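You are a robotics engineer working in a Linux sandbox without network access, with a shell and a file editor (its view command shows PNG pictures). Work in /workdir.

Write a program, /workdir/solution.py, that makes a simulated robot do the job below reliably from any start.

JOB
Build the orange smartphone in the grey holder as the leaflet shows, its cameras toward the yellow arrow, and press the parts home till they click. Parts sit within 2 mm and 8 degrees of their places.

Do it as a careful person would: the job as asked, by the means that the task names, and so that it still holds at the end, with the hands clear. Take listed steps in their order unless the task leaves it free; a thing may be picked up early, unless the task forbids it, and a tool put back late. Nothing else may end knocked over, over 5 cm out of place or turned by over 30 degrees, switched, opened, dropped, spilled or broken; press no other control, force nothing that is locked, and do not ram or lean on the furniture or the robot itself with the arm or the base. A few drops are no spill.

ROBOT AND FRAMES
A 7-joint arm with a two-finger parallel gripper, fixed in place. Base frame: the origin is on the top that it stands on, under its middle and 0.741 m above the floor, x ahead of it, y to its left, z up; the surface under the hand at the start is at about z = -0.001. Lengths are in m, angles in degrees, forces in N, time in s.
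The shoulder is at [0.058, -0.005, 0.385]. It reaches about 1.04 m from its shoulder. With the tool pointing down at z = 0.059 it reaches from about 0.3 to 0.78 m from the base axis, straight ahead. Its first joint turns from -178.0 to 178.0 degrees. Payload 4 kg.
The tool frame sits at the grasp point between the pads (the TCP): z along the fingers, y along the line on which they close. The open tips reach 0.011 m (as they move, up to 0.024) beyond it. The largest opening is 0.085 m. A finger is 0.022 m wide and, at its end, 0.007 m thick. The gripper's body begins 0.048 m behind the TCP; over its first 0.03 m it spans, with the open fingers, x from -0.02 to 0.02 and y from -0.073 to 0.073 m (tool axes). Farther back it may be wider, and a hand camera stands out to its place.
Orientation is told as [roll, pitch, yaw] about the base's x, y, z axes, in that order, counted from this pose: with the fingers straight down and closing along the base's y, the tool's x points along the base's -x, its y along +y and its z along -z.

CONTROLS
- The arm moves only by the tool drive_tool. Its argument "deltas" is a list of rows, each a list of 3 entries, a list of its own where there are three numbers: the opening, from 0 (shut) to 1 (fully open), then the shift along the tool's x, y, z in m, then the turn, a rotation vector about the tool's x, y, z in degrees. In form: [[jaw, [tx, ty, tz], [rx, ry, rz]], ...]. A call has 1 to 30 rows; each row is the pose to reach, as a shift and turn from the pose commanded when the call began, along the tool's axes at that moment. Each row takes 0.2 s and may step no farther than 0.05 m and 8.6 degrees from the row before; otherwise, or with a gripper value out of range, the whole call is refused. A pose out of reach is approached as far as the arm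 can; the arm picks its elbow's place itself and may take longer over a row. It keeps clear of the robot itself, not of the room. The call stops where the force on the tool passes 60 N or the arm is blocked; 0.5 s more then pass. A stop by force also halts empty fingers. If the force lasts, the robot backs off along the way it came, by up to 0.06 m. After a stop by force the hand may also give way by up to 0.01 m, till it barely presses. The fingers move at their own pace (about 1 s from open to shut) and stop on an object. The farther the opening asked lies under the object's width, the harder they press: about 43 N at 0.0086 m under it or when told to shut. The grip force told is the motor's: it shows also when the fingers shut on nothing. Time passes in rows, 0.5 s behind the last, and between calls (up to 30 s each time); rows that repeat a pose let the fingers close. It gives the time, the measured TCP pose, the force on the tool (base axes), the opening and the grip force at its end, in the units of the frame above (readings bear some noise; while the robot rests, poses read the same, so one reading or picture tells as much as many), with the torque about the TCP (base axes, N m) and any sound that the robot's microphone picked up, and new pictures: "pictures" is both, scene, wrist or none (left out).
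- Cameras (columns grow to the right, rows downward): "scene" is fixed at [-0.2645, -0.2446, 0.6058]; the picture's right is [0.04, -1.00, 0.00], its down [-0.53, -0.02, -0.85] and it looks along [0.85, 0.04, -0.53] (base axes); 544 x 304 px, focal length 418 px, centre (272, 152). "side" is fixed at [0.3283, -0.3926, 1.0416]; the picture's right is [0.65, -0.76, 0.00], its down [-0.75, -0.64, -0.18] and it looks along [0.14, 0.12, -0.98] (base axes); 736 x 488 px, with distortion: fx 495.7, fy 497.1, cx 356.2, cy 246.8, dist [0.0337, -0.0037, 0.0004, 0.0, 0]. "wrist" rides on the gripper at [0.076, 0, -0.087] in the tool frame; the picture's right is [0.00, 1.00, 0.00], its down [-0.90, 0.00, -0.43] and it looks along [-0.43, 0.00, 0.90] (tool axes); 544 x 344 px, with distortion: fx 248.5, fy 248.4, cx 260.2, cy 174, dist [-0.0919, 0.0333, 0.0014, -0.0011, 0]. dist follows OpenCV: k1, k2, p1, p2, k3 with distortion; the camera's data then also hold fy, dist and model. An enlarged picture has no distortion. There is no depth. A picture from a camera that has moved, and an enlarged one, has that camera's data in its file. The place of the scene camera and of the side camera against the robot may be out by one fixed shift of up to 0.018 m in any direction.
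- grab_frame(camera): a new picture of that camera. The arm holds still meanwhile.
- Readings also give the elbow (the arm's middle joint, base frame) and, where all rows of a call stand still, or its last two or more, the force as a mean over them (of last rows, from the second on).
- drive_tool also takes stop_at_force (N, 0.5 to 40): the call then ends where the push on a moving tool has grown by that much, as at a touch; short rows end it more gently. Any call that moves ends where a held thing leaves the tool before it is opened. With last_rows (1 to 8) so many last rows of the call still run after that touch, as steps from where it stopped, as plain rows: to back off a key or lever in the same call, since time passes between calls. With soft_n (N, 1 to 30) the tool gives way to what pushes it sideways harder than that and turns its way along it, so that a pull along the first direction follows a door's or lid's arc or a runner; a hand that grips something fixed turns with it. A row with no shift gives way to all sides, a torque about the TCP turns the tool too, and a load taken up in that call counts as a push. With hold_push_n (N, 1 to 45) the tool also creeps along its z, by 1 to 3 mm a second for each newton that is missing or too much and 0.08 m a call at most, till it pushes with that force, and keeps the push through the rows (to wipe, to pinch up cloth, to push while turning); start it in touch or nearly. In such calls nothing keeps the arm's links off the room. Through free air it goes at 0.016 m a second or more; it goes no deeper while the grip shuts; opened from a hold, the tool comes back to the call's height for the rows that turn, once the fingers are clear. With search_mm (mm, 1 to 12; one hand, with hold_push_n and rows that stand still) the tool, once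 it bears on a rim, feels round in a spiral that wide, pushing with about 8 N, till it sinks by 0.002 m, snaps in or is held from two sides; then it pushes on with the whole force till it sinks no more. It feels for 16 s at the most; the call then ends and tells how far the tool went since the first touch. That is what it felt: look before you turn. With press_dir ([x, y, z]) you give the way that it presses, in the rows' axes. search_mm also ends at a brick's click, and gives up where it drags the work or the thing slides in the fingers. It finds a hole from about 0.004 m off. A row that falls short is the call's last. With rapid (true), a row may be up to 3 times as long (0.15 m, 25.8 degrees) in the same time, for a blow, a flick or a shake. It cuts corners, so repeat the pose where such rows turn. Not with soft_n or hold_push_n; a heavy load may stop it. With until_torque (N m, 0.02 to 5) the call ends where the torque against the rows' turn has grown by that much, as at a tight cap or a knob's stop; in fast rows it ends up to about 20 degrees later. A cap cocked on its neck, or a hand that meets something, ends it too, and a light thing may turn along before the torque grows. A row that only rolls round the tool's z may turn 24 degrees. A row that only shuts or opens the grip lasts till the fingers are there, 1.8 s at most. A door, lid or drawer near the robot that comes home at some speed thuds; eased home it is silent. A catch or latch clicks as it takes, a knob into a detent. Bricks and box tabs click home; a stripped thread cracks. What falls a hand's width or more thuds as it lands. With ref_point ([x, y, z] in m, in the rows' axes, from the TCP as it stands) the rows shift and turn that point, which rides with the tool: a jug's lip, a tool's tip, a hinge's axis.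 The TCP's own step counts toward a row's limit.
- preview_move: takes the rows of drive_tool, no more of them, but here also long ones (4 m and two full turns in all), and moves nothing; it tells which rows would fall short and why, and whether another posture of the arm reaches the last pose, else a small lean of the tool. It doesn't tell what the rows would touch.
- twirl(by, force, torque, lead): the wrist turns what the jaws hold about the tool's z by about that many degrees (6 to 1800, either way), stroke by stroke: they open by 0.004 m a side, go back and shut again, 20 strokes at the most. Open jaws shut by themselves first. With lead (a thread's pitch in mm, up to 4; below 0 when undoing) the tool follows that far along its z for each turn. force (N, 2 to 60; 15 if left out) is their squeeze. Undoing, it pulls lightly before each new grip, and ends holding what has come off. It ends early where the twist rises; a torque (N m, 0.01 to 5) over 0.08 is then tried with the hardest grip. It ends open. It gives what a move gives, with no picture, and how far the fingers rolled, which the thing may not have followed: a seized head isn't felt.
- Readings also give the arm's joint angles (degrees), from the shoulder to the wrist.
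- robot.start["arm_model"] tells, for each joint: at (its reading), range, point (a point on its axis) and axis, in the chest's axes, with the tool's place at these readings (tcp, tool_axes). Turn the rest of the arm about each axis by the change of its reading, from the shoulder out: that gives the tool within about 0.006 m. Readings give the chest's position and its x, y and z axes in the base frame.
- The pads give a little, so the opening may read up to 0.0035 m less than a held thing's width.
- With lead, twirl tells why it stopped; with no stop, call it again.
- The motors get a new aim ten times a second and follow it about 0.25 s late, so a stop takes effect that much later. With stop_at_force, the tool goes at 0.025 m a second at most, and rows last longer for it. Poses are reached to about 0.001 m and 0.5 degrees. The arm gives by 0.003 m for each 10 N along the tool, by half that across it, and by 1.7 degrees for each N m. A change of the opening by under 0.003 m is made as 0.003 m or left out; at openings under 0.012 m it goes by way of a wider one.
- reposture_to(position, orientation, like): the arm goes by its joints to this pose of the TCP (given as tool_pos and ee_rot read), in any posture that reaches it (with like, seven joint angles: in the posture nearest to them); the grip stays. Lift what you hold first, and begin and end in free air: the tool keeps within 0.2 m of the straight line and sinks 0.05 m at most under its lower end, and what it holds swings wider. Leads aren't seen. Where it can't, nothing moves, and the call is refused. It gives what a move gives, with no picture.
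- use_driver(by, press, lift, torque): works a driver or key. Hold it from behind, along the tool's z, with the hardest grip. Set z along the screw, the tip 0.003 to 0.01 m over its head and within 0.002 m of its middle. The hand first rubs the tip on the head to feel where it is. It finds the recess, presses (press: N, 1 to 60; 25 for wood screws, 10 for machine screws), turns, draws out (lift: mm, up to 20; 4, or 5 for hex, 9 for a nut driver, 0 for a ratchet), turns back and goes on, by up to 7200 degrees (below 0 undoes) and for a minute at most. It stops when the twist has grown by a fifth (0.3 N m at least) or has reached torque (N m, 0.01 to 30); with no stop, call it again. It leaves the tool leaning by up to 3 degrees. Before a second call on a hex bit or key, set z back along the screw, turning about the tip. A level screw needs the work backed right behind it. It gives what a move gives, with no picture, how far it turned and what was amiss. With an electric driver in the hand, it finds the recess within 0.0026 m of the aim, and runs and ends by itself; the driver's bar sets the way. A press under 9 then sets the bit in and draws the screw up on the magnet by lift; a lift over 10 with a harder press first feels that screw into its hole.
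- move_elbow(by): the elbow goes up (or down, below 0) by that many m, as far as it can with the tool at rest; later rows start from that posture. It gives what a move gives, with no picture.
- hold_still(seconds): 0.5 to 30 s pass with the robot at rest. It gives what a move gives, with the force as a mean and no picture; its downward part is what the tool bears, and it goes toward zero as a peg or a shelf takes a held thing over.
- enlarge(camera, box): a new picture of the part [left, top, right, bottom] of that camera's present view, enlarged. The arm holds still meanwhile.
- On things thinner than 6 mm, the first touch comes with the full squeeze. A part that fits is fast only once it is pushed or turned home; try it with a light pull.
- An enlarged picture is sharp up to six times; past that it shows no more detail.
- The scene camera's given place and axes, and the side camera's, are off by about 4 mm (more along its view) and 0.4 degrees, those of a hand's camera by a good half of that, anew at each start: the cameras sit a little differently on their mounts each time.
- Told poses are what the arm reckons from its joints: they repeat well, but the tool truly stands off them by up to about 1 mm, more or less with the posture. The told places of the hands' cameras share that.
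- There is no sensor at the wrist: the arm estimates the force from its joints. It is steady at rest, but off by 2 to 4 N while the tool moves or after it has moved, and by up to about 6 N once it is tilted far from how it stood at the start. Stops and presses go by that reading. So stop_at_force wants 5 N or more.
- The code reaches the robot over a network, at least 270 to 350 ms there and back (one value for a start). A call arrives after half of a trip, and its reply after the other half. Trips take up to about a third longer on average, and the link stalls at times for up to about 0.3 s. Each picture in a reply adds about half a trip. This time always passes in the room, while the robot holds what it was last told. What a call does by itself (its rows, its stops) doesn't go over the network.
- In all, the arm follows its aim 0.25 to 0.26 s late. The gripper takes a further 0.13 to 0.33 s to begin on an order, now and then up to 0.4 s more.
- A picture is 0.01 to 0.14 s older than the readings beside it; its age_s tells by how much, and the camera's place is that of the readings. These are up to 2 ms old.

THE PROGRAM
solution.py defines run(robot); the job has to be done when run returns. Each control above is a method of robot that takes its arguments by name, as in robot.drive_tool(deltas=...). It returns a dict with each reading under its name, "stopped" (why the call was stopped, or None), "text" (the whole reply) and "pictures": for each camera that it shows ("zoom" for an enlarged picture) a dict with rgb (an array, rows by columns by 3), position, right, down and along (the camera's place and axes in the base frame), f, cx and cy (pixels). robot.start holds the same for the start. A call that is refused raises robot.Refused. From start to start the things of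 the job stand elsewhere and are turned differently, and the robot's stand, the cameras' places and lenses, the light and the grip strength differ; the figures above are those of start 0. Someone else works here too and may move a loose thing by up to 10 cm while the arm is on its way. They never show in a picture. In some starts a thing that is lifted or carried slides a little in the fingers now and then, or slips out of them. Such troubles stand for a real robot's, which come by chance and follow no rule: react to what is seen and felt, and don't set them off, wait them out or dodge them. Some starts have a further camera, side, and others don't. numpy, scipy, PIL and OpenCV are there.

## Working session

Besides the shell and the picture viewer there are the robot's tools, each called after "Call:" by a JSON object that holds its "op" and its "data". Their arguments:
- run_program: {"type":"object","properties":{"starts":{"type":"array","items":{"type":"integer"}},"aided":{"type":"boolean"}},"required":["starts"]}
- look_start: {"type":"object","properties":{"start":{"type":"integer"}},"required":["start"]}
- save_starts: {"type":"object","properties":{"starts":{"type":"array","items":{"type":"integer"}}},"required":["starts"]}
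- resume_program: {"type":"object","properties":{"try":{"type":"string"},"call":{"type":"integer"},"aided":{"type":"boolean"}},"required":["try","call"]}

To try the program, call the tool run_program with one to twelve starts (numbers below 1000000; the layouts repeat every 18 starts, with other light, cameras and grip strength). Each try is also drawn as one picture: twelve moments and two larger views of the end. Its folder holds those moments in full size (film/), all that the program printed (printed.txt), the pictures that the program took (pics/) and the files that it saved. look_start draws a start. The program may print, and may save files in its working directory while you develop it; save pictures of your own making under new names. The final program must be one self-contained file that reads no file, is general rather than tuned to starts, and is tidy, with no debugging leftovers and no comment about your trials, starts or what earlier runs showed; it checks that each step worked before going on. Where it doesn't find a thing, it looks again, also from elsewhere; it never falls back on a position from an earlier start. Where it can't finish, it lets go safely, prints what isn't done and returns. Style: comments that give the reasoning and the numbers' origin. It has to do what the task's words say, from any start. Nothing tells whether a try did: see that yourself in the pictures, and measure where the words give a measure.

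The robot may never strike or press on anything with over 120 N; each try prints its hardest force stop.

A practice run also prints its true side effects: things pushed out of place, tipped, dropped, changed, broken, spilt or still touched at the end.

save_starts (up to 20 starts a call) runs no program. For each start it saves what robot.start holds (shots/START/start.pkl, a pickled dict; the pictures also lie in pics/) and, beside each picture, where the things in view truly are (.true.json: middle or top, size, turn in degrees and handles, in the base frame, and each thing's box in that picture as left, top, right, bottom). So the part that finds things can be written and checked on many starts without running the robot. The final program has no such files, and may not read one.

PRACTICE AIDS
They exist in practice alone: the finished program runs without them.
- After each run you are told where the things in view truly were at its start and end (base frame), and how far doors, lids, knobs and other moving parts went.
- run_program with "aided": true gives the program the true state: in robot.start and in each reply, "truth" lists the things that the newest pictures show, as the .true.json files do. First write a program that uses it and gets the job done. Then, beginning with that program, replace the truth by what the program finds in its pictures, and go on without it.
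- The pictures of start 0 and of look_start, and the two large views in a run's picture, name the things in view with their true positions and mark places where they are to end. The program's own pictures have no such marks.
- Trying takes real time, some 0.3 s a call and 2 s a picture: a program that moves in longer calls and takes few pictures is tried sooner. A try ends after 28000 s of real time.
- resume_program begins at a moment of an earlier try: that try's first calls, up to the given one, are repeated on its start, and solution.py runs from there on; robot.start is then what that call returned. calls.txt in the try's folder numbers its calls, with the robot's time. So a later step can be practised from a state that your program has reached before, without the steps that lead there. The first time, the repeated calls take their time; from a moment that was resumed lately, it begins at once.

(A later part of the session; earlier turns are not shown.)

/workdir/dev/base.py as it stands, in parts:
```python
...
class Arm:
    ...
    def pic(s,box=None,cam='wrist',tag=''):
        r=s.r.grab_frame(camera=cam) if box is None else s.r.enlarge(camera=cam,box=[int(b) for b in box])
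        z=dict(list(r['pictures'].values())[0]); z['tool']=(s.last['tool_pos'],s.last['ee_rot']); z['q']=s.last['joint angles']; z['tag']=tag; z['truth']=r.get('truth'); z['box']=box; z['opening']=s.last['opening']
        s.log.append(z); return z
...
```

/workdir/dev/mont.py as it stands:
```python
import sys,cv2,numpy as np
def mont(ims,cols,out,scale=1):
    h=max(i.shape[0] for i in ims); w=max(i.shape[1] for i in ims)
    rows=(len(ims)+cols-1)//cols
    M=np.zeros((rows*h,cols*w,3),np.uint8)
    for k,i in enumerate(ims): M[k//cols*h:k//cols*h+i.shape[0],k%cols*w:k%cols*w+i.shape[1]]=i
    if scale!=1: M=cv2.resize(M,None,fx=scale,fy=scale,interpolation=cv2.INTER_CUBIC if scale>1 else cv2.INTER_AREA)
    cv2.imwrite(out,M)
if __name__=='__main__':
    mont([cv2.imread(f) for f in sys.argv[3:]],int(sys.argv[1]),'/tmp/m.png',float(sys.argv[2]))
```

View /tmp/m1.png

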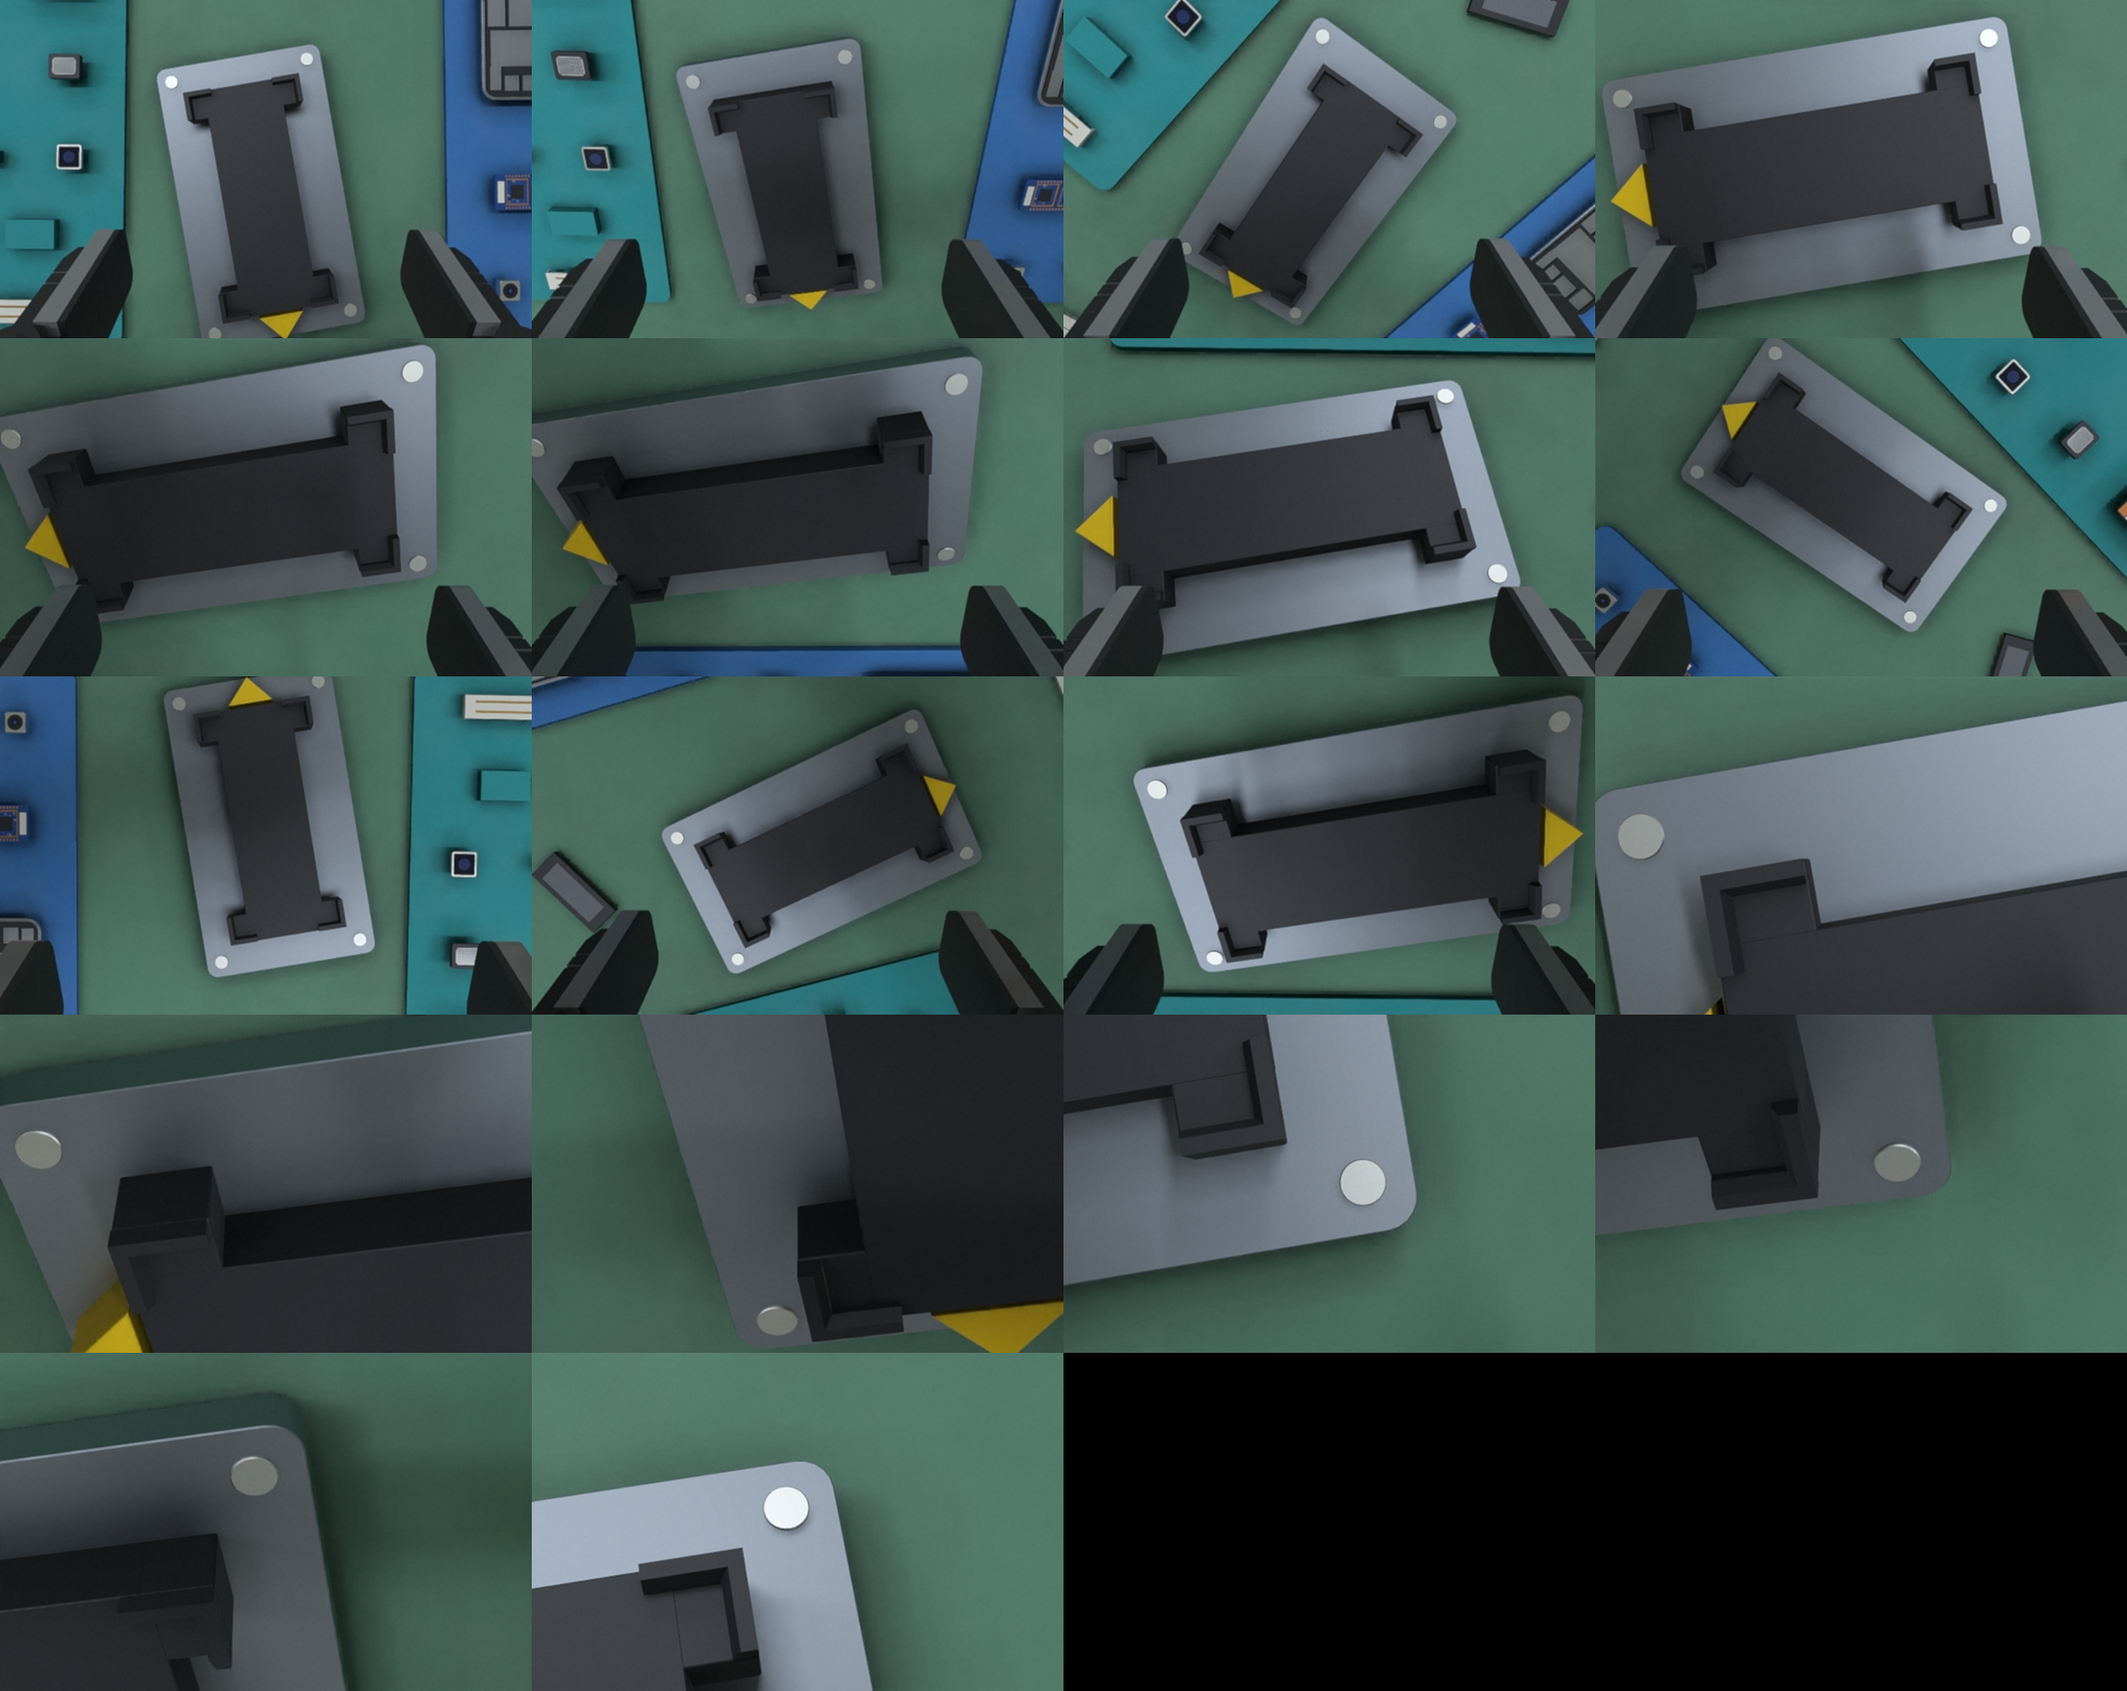

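View /tmp/m2.png

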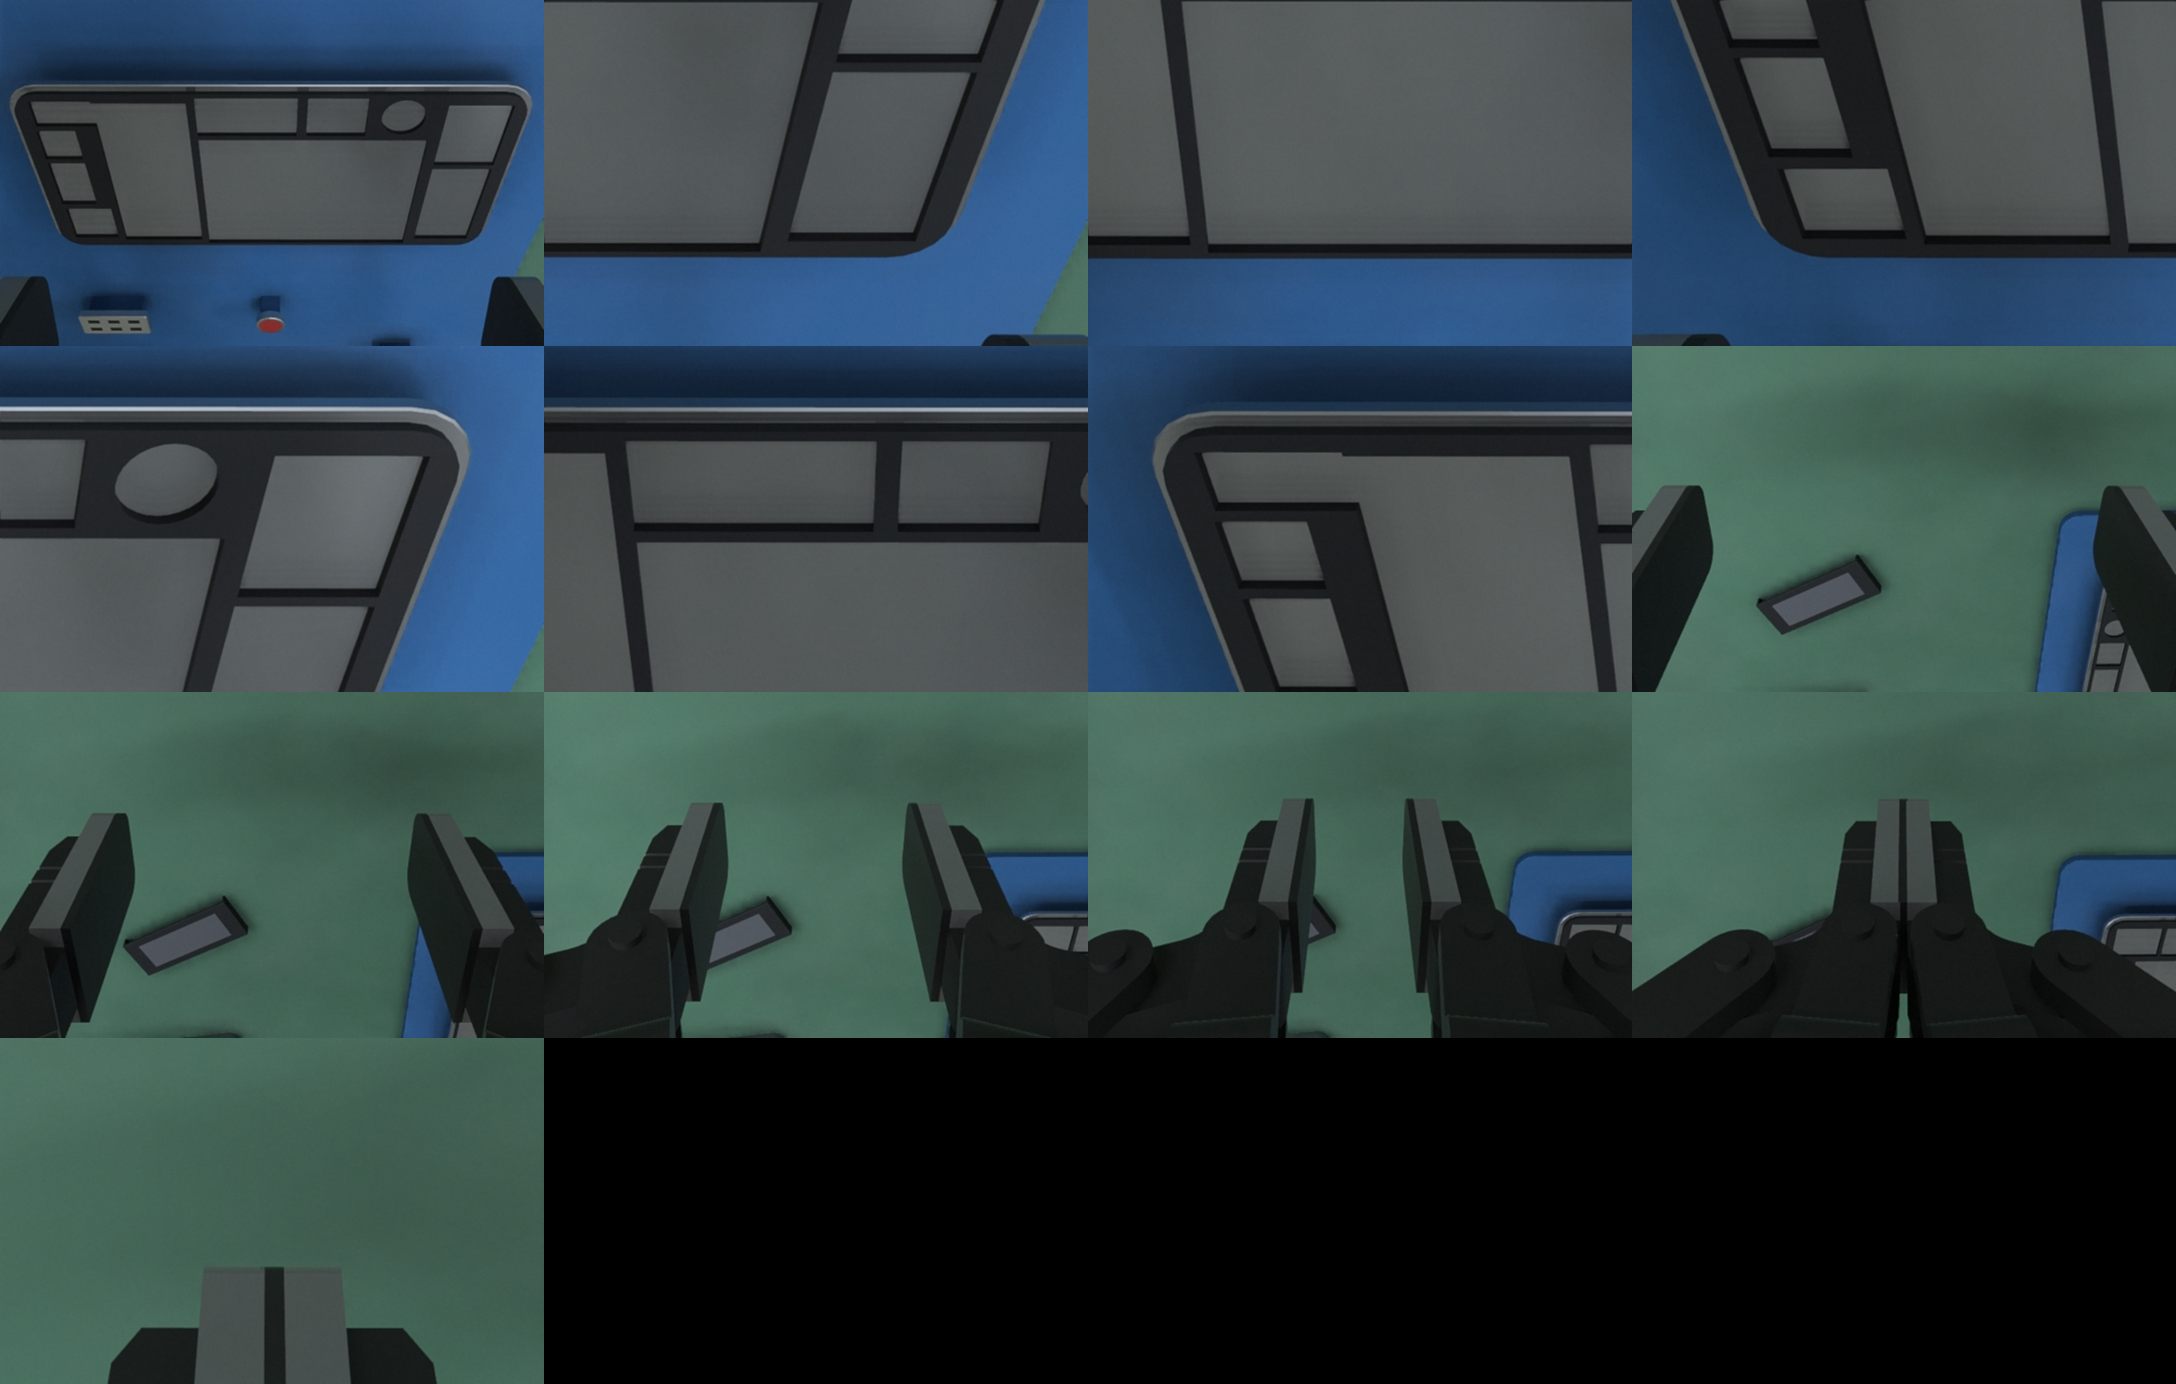

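View /tmp/m3.png

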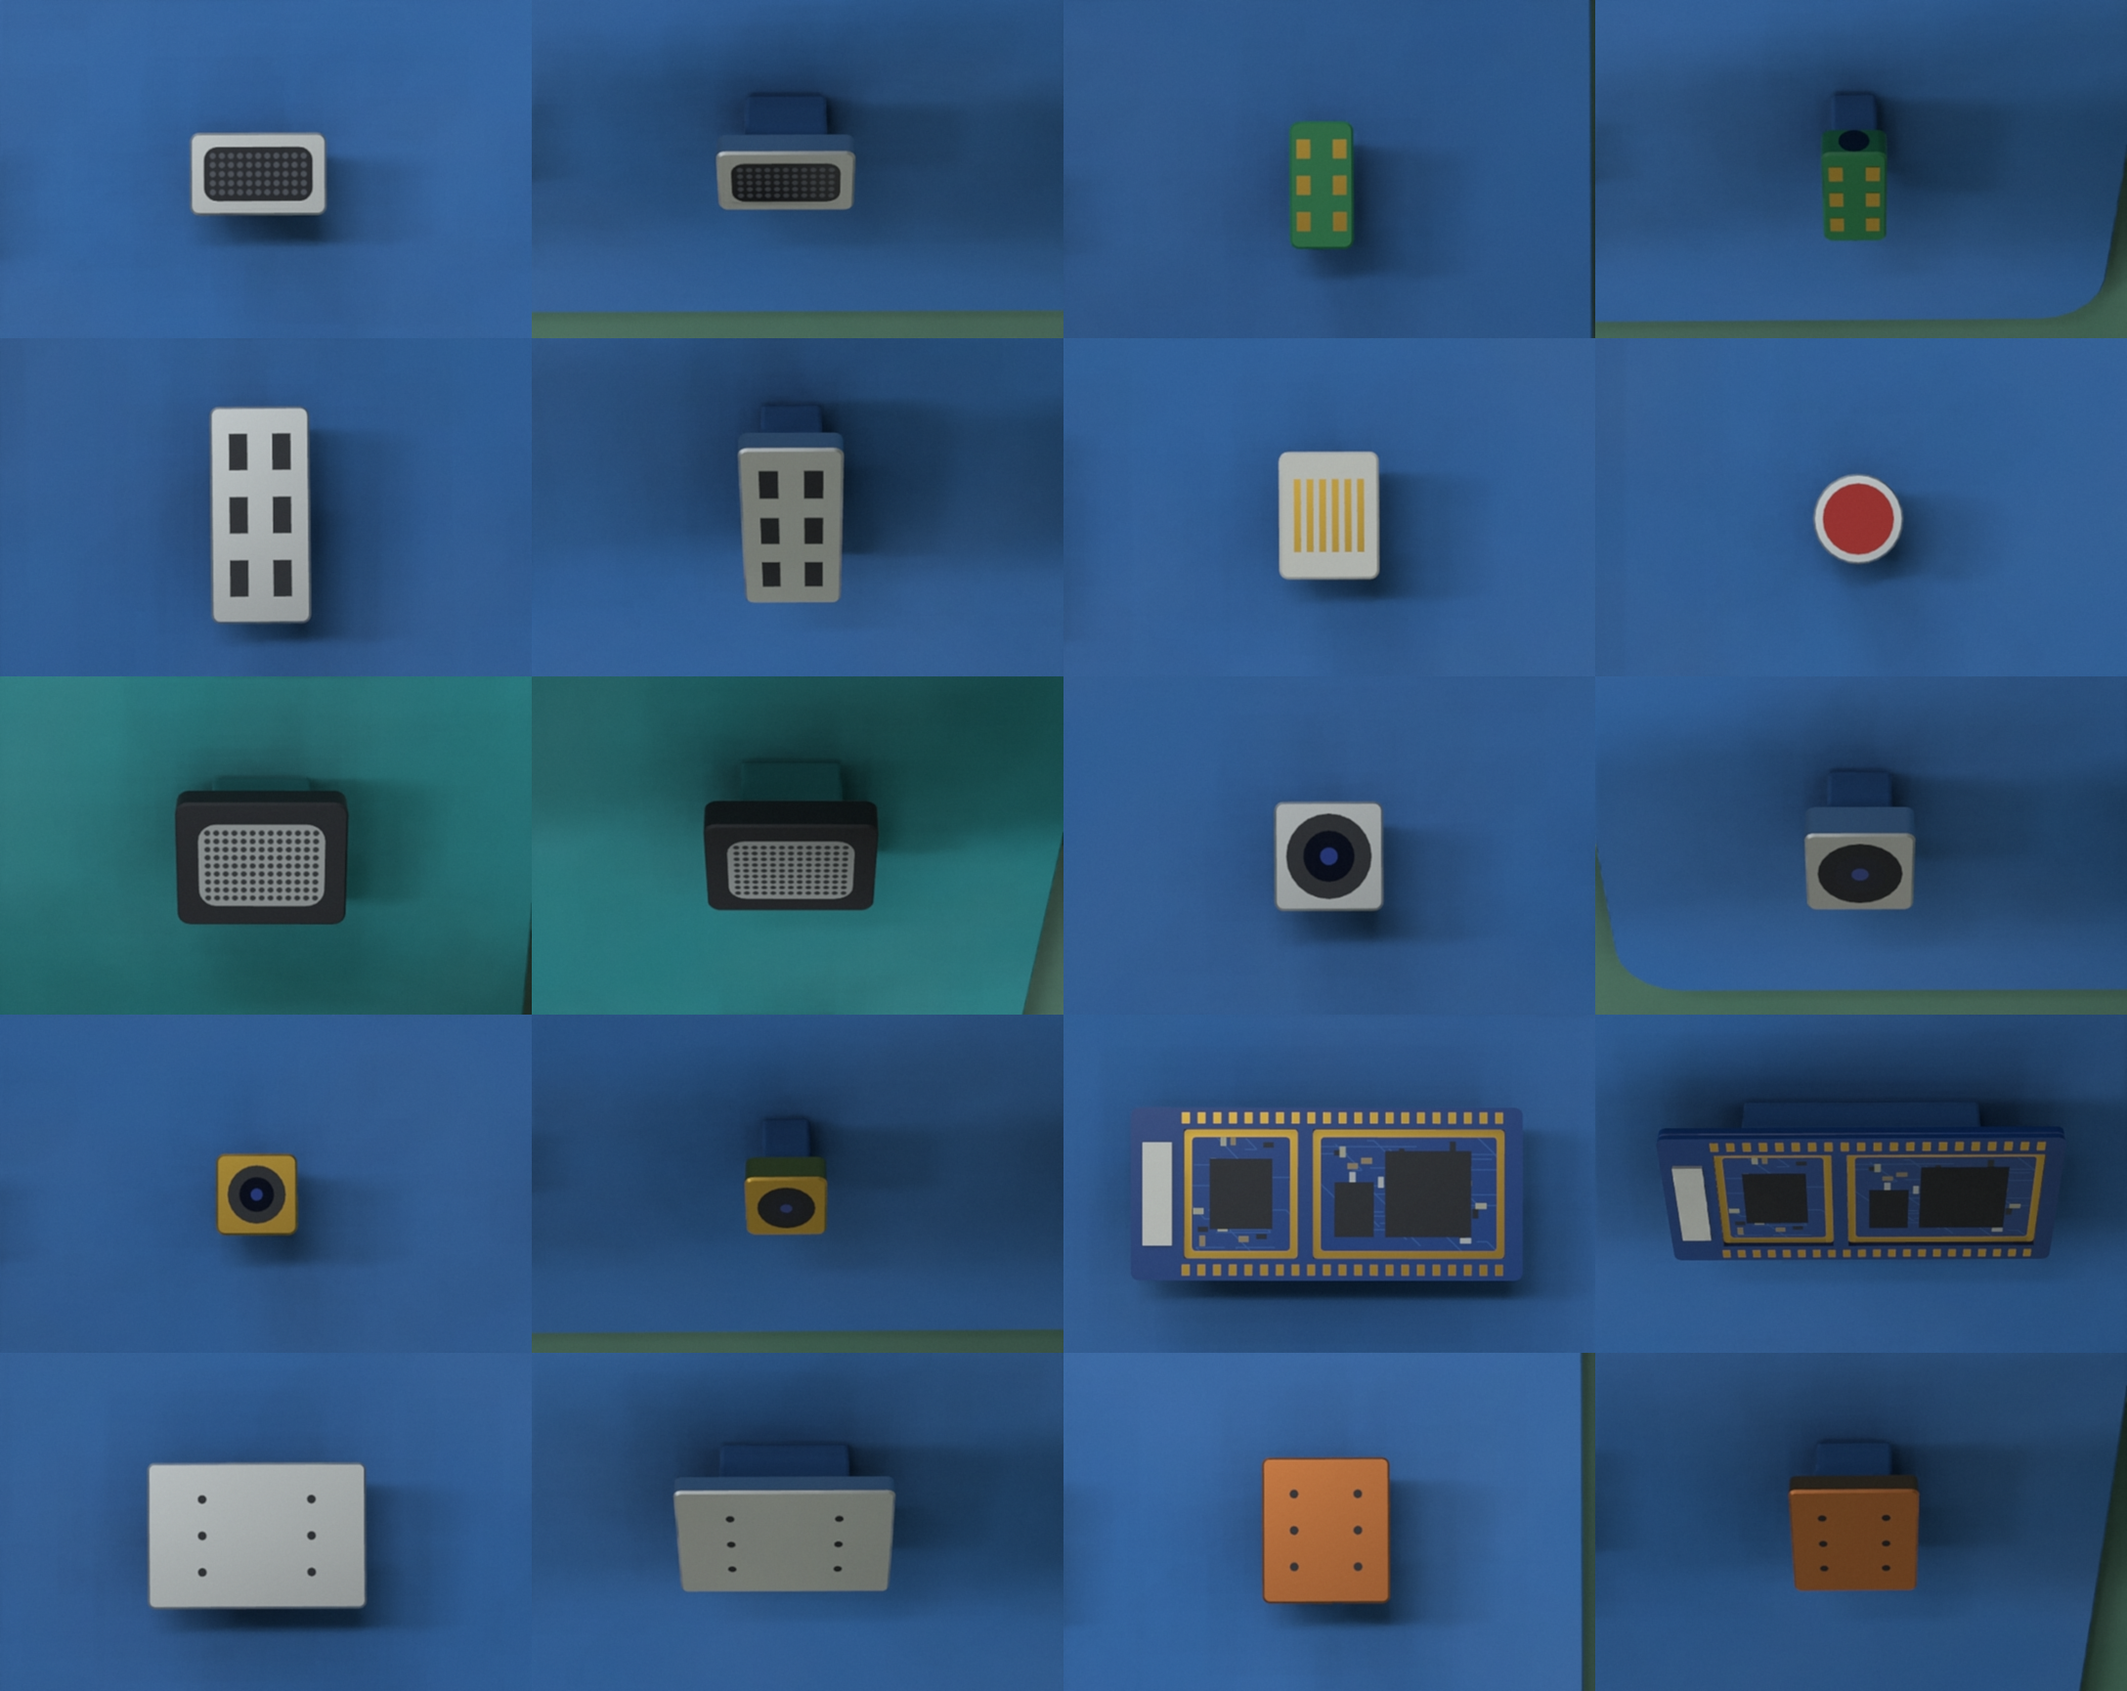

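View /tmp/m4.png

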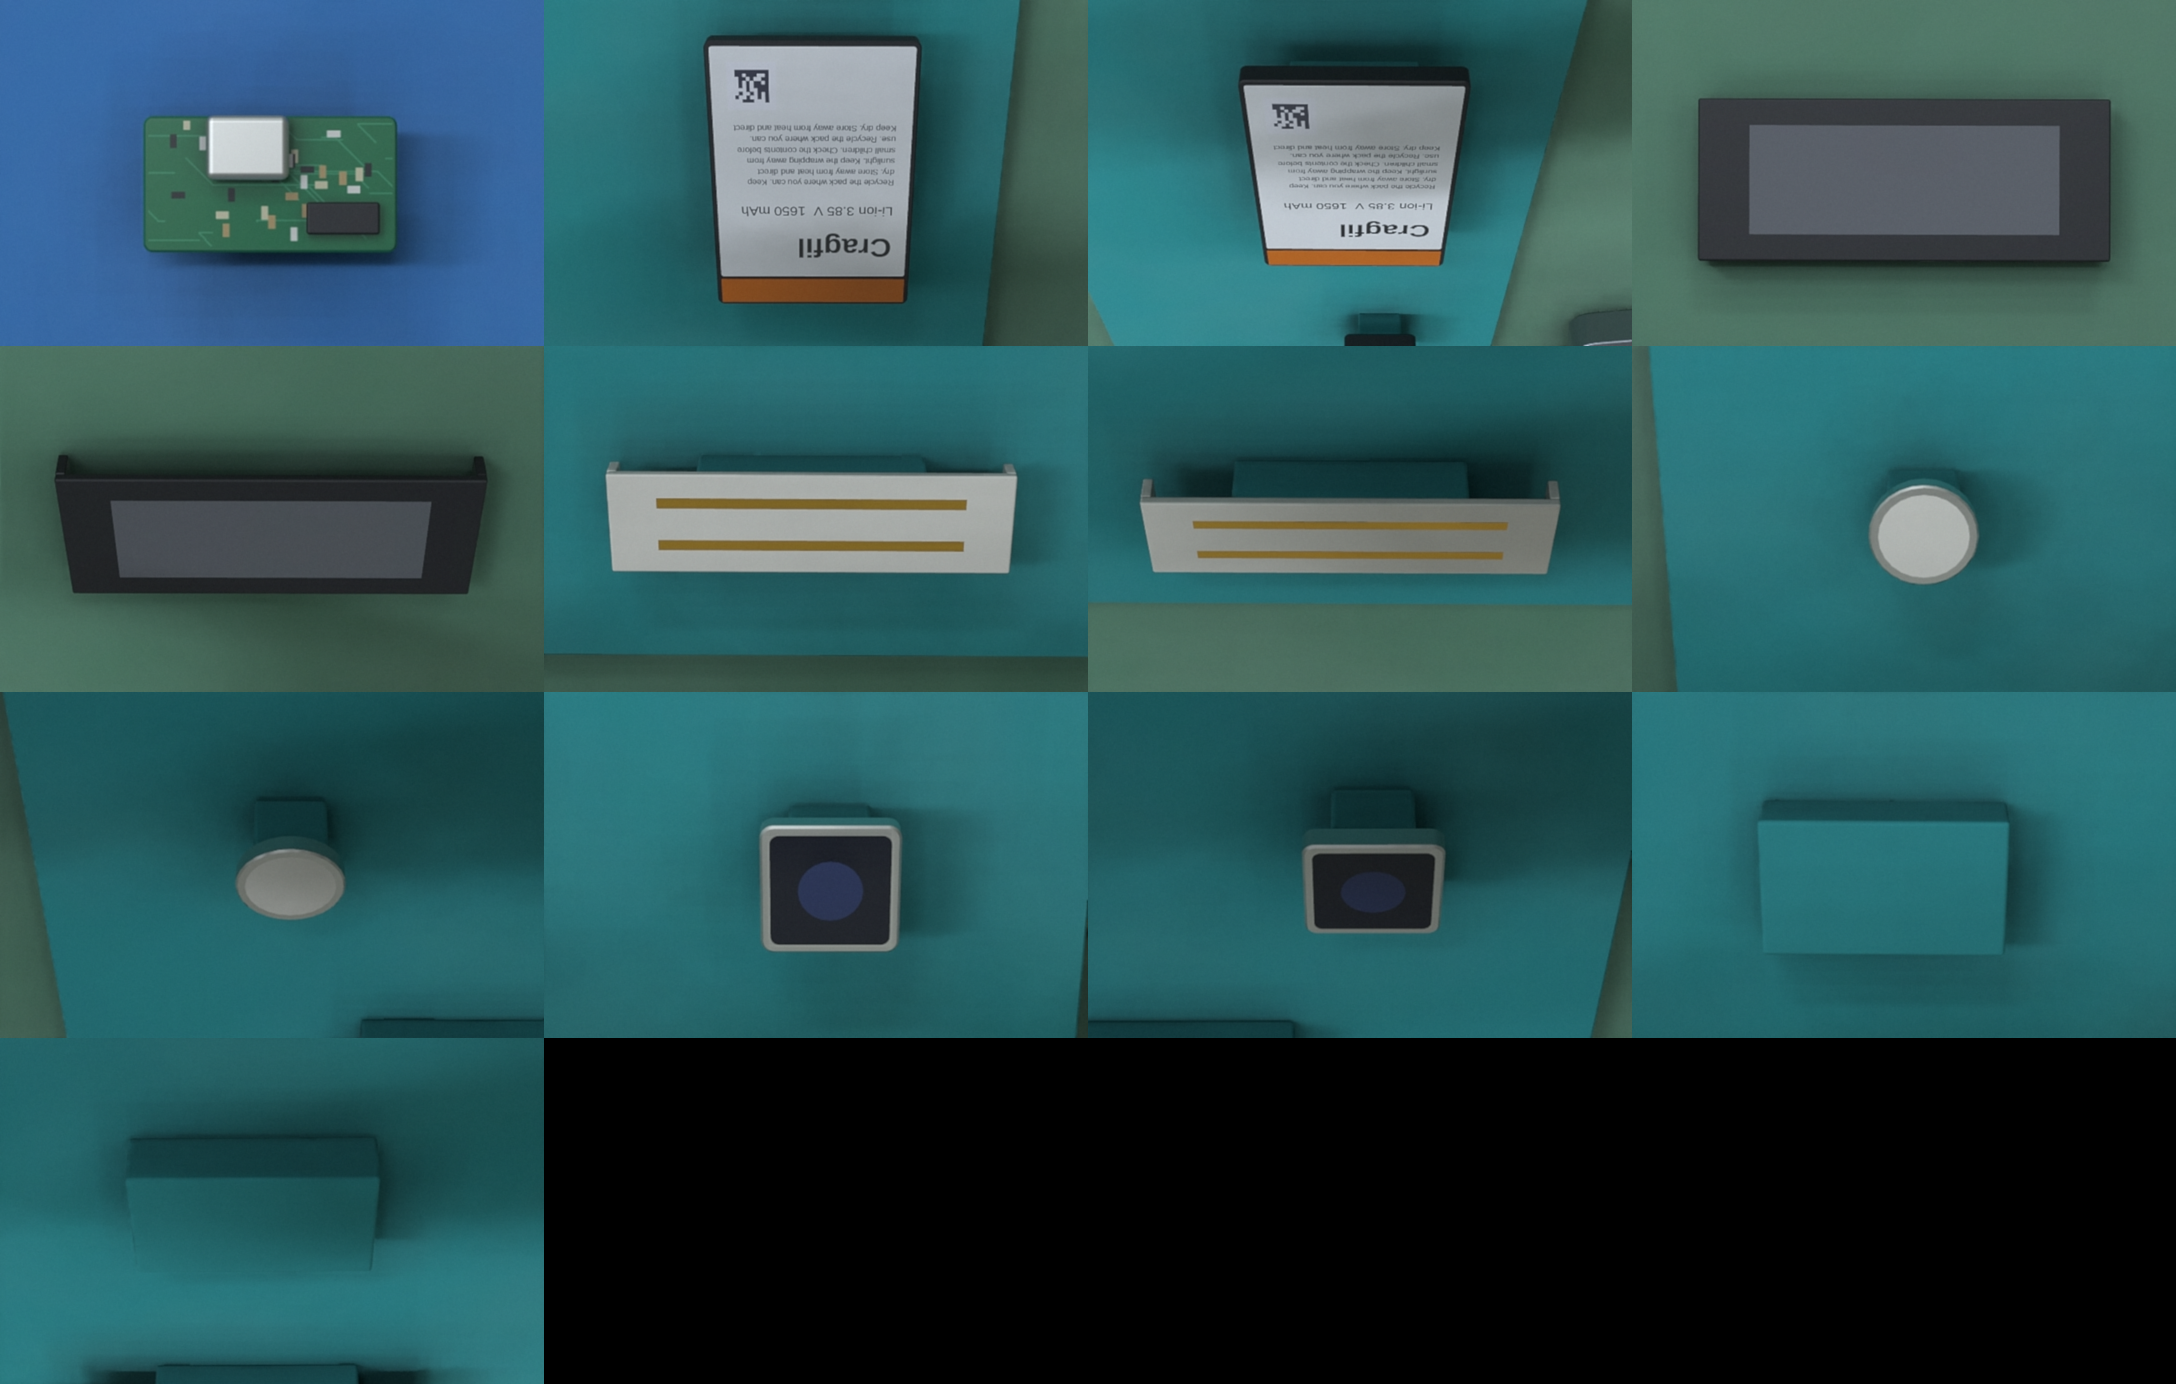

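```bash
cd /workdir
cat > dev/vis.py <<'E'
import numpy as np, cv2, pickle
from scipy.spatial.transform import Rotation as Rot
DOWN=np.diag([-1.,1.,-1.,1.])
def pose(p=(0,0,0),rv=(0,0,0)):
    T=np.eye(4); T[:3,:3]=Rot.from_rotvec(rv,degrees=True).as_matrix(); T[:3,3]=p; return T
def inv(T): return np.linalg.inv(T)
def carry(T,P): return np.asarray(P)@T[:3,:3].T+T[:3,3]
def tool_of(pos,rot):
    T=np.eye(4); T[:3,:3]=Rot.from_euler('xyz',rot,degrees=True).as_matrix(); T[:3,3]=np.array(pos)*1000; return T@DOWN
class View:
    def __init__(s,pic):
        s.rgb=cv2.GaussianBlur(pic['rgb'].astype(np.float32),(0,0),.7)
        s.told=np.eye(4); s.told[:3,:3]=Rot.from_matrix(np.array([pic['right'],pic['down'],pic['along']]).T).as_matrix(); s.told[:3,3]=np.array(pic['position'])*1000
        s.f=pic['f']; s.c=np.array([pic['cx'],pic['cy']])-.5; s.T=s.told; s.pic=pic
    def pix(s,Q): return s.c+s.f*Q[...,:2]/Q[...,2:]
    def flat(s,T,w,h,res):
        X,Y=np.meshgrid((np.arange(int(w/res))+.5)*res-w/2,h/2-(np.arange(int(h/res))+.5)*res)
        uv=s.pix(carry(inv(s.T)@T,np.stack([X,Y,0*X],-1))).astype(np.float32)
        return cv2.remap(s.pic['rgb'],uv,None,cv2.INTER_CUBIC)
def outline(x,y,w,h,r,z,n):
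    nx,ny,na=n; P=[];N=[]
    a,b=w/2-r,h/2-r
    for k,(m,l) in enumerate(((nx,a),(ny,b))):
        t=((np.arange(m)+.5)/max(m,1)*2-1)*max(l-.15,0)
        for s in (1,-1):
            for u in t:
                P.append((u,s*h/2) if k==0 else (s*w/2,u)); N.append((0,s) if k==0 else (s,0))
    for t in (np.arange(4*na)+.5)/max(4*na,1)*2*np.pi:
        c,s=np.cos(t),np.sin(t); P.append((np.sign(c)*a+r*c,np.sign(s)*b+r*s)); N.append((c,s))
    P=np.array(P)+[x,y]; return np.c_[P,np.full(len(P),z)],np.c_[N,np.zeros(len(P))]
def counts(w,h,r,step):
    f=lambda l:int(np.ceil(l/step)) if l>.3 else 0
    return f(w-2*r),f(h-2*r),(max(2,f(r*1.57)) if r>0 else 0)
def measure(v,M,P,N,D,reach):
    """D: colour step outward (0 = unknown)"""
    uv=v.pix(carry(M,P)); t=v.pix(carry(M,P+.1*np.cross(N,[0,0,1])))-uv; t/=np.linalg.norm(t,axis=1)[:,None]
    n=t[:,::-1]*[1,-1]; n*=np.sign(((v.pix(carry(M,P+.1*N))-uv)*n).sum(1))[:,None]
    s=np.arange(-reach-1.5,reach+1.6,.5)
    prof=sum(cv2.remap(v.rgb,(uv[:,None]+k*t[:,None]+s[None,:,None]*n[:,None]).astype(np.float32),None,cv2.INTER_CUBIC,borderMode=cv2.BORDER_REPLICATE) for k in (-1,0,1))/3
    g=(prof[:,4:]-prof[:,:-4]); s=s[2:-2]
    known=np.linalg.norm(D,axis=1)>0
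    sc=np.where(known[:,None],(g*D[:,None]).sum(2)/np.maximum(np.linalg.norm(D,axis=1),1e-9)[:,None],np.linalg.norm(g,axis=2))
    pk=(sc[:,1:-1]>=sc[:,:-2])&(sc[:,1:-1]>=sc[:,2:])
    val=np.where(pk,sc[:,1:-1],0); i=np.argmax(val*np.exp(-.5*(s[1:-1]/reach)**2),1); k=np.arange(len(P))
    a,b,c=sc[k,i],sc[k,i+1],sc[k,i+2]
    d=s[i+1]+.25*(a-c)/np.minimum(a-2*b+c,-1e-6)
    H,W=v.rgb.shape[:2]
    ok=(val[k,i]>7)&(uv[:,0]>3)&(uv[:,0]<W-4)&(uv[:,1]>3)&(uv[:,1]<H-4)
    return n,(uv*n).sum(1)+np.where(ok,d,0),ok
def solve(sights,x0,sig,reaches,verbose=False):
    """sights(x) -> list of (view, M model->cam, P,N,D)"""
    x=np.array(x0,float); sig=np.array(sig,float)
    for reach in reaches:
        ms=[measure(*s,reach) for s in sights(x)]
        def res(x): return np.concatenate([(s[0].pix(carry(s[1],s[2]))*m[0]).sum(1)-m[1] for s,m in zip(sights(x),ms)])
        ok=np.concatenate([m[2] for m in ms])
        r=res(x); J=np.stack([(res(x+1e-3*e)-r)/1e-3 for e in np.eye(len(x))],1); d=np.zeros(len(x))
        for it in range(6):
            w=ok/(1+((r+J@d)/max(.3,reach/(2+it)))**2)**2/.3**2
            A=(J.T*w)@J+np.diag(1/sig**2); d=-np.linalg.solve(A,(J.T*w)@r+(x-x0)/sig**2)
        x+=d; r=r+J@d
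    good=ok&(abs(r)<1)
    return x,good.mean(),np.sqrt((r[good]**2).mean()),np.sqrt(np.diag(np.linalg.inv(A)))
def draw(s,scale=1):
    im=cv2.resize(s[0].pic['rgb'][...,::-1],None,fx=scale,fy=scale,interpolation=cv2.INTER_CUBIC)
    for u,v in (s[0].pix(carry(s[1],s[2]))+.5)*scale-.5: cv2.circle(im,(int(round(u)),int(round(v))),0,(0,0,255),-1)
    return im
E
cat > /tmp/a.py <<'E'
import sys;sys.path.insert(0,'dev')
from vis import *
from scipy.optimize import least_squares
np.set_printoptions(precision=3,suppress=True,linewidth=160)
L=pickle.load(open('runs/006_start7/log.pkl','rb')); V=[View(z) for z in L]
E=np.array([inv(tool_of(*z['tool']))@v.told for z,v in zip(L,V)])
print(E[:,:3,3].mean(0),E[:,:3,3].std(0)); rv=Rot.from_matrix(E[:,:3,:3]); m=rv.mean(); print(m.as_matrix().round(4).tolist(),(m.inv()*rv).as_rotvec(degrees=True).std(0))
k=2176/2156
obs={0:[(1,-1,174,83),(-1,-1,311,60),(-1,1,355,314)],1:[(1,-1,702,83),(-1,-1,856,58),(-1,1,881,288),(1,1,761,302)],2:[(1,-1,1340,37),(-1,-1,1460,124),(-1,1,1313,317)],3:[(1,1,1644,100),(1,-1,2016,38),(-1,-1,2049,238)],7:[(1,1,1799,358),(-1,1,1720,478),(1,-1,2018,512),(-1,-1,1936,626)],9:[(-1,-1,686,849),(1,-1,748,972),(-1,1,924,736),(1,1,979,865)]}
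def f(x):
    r=[]
    for i,o in obs.items():
        for sx,sy,u,v in o:
            r+=list(V[i].pix(carry(inv(V[i].told@pose(x[6:9],x[9:12]))@pose(x[:3],(0,0,x[3])),[sx*x[4],sy*x[5],0]))-[u*k-i%4*544,v*k-i//4*346])
    return np.r_[r,x[6:9]/3,x[9:12]/.3]
x=least_squares(f,[577,-196,0,-45,40,75,0,0,0,0,0,0]); print(x.x,np.std(x.fun)); x=x.x
def screws(a,b,d):
    o=[outline(sx*a,sy*b,d,d,d/2,0,(0,0,6)) for sx in(1,-1) for sy in (1,-1)]
    P=np.vstack([p for p,n in o]);return P,np.vstack([n for p,n in o]),-np.ones_like(P)
def sights(x):
    m=screws(x[4],x[5],x[12])
    return [(V[i],inv(V[i].told@pose(x[6:9],x[9:12]))@pose(x[:3]+x[13+3*i:16+3*i],(0,0,x[3])),*m) for i in range(18)]
x0=np.r_[x[:6],x[6:12],8,np.zeros(54)]
x,g,rms,sd=solve(sights,x0,[5]*6+[3]*3+[.5]*3+[1]+[.4]*54,[10,8,5,3,2,2])
print(x[:13],g,rms,sd[:13]);print(x[13:].reshape(-1,3).T)
pickle.dump(x,open('/tmp/cal7.pkl','wb'))
E
python3 /tmp/a.py
```

```text
[ 74.367  -0.485 -88.19 ] [0.221 0.198 0.233]
[[-0.0, -0.9026, -0.4304], [1.0, -0.0004, 0.0009], [-0.001, -0.4304, 0.9026]] [0.073 0.062 0.043]
[ 590.919 -188.405    2.713  -44.535   42.896   79.679    0.289   -2.205    1.365   -0.112    0.109   -0.009] 0.41070713828086297
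[ 590.831 -188.433    2.891  -44.439   42.477   78.953    0.472   -1.253    3.62     0.062    0.1     -0.088    7.548] 0.5896990740740741 0.23394031420330205 [0.118 0.109 0.289 0.068 0.078 0.144 0.16  0.168 0.478 0.027 0.029 0.066 0.019]
[[-0.188 -0.033 -0.129 -0.185 -0.138 -0.294  0.065  0.15  -0.085  0.089  0.254 -0.107  0.127  0.028  0.068  0.345  0.192 -0.162]
 [-0.102 -0.352  0.152  0.265 -0.008 -0.14   0.163  0.02   0.243  0.016 -0.135  0.092 -0.327  0.081 -0.041  0.022  0.05   0.002]
 [-0.034 -0.138 -0.001 -0.247 -0.057  0.236 -0.37   0.26   0.181 -0.172 -0.392  0.245 -0.168  0.17   0.076 -0.112  0.212  0.313]]
```

```bash
cd /workdir; cat > /tmp/a.py <<'E'
import sys;sys.path.insert(0,'dev')
from vis import *
from mont import mont
np.set_printoptions(precision=3,suppress=True,linewidth=160)
L=pickle.load(open('runs/006_start7/log.pkl','rb')); V=[View(z) for z in L]
x=pickle.load(open('/tmp/cal7.pkl','rb')); C=pose(x[6:9],x[9:12])
E=np.array([inv(tool_of(*z['tool']))@v.told for z,v in zip(L,V)]); M=pose(E[:,:3,3].mean(0),Rot.from_matrix(E[:,:3,:3]).mean().as_rotvec(degrees=True))
def grid(im,res,step=10):
    im=np.ascontiguousarray(im[...,::-1]); h,w=im.shape[:2]
    for i in range(-20,21):
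        for j in range(-20,21):
            cv2.circle(im,(int(w/2+i*step/res),int(h/2+j*step/res)),1,(0,0,255) if i or j else (0,255,255),-1)
    return im
ims=[]
for i in (60,62):
    V[i].T=M@C
    T=np.eye(4); T[:3,:3]=np.array([[0,1,0],[0,0,1],[1,0,0]]).T; T[:3,3]=[11,10,0]
    ims.append(grid(np.clip(V[i].flat(T,50,70,.125)*2.,0,255).astype(np.uint8),.125))
ims=[np.vstack(ims)]
for v in V[:58]: v.T=v.told@C
H=pose(x[:3],(0,0,x[3]))
a=[V[i].flat(H@pose([0,0,12.5]),100,190,.17) for i in (3,10)]
ims.append(grid(((a[0]/510+a[1]/510)**.6*255).astype(np.uint8),.17))
L3=pickle.load(open('runs/003_start3/log.pkl','rb')); v=View(L3[1])
ims.append(grid(v.flat(pose([315,206,6.5],(0,0,-117)),75,140,.125),.125))
h=min(i.shape[0] for i in ims)
cv2.imwrite('/tmp/m.png',np.hstack([i[:h] for i in ims]))
E
python3 /tmp/a.py
```

```text
(no output)
```

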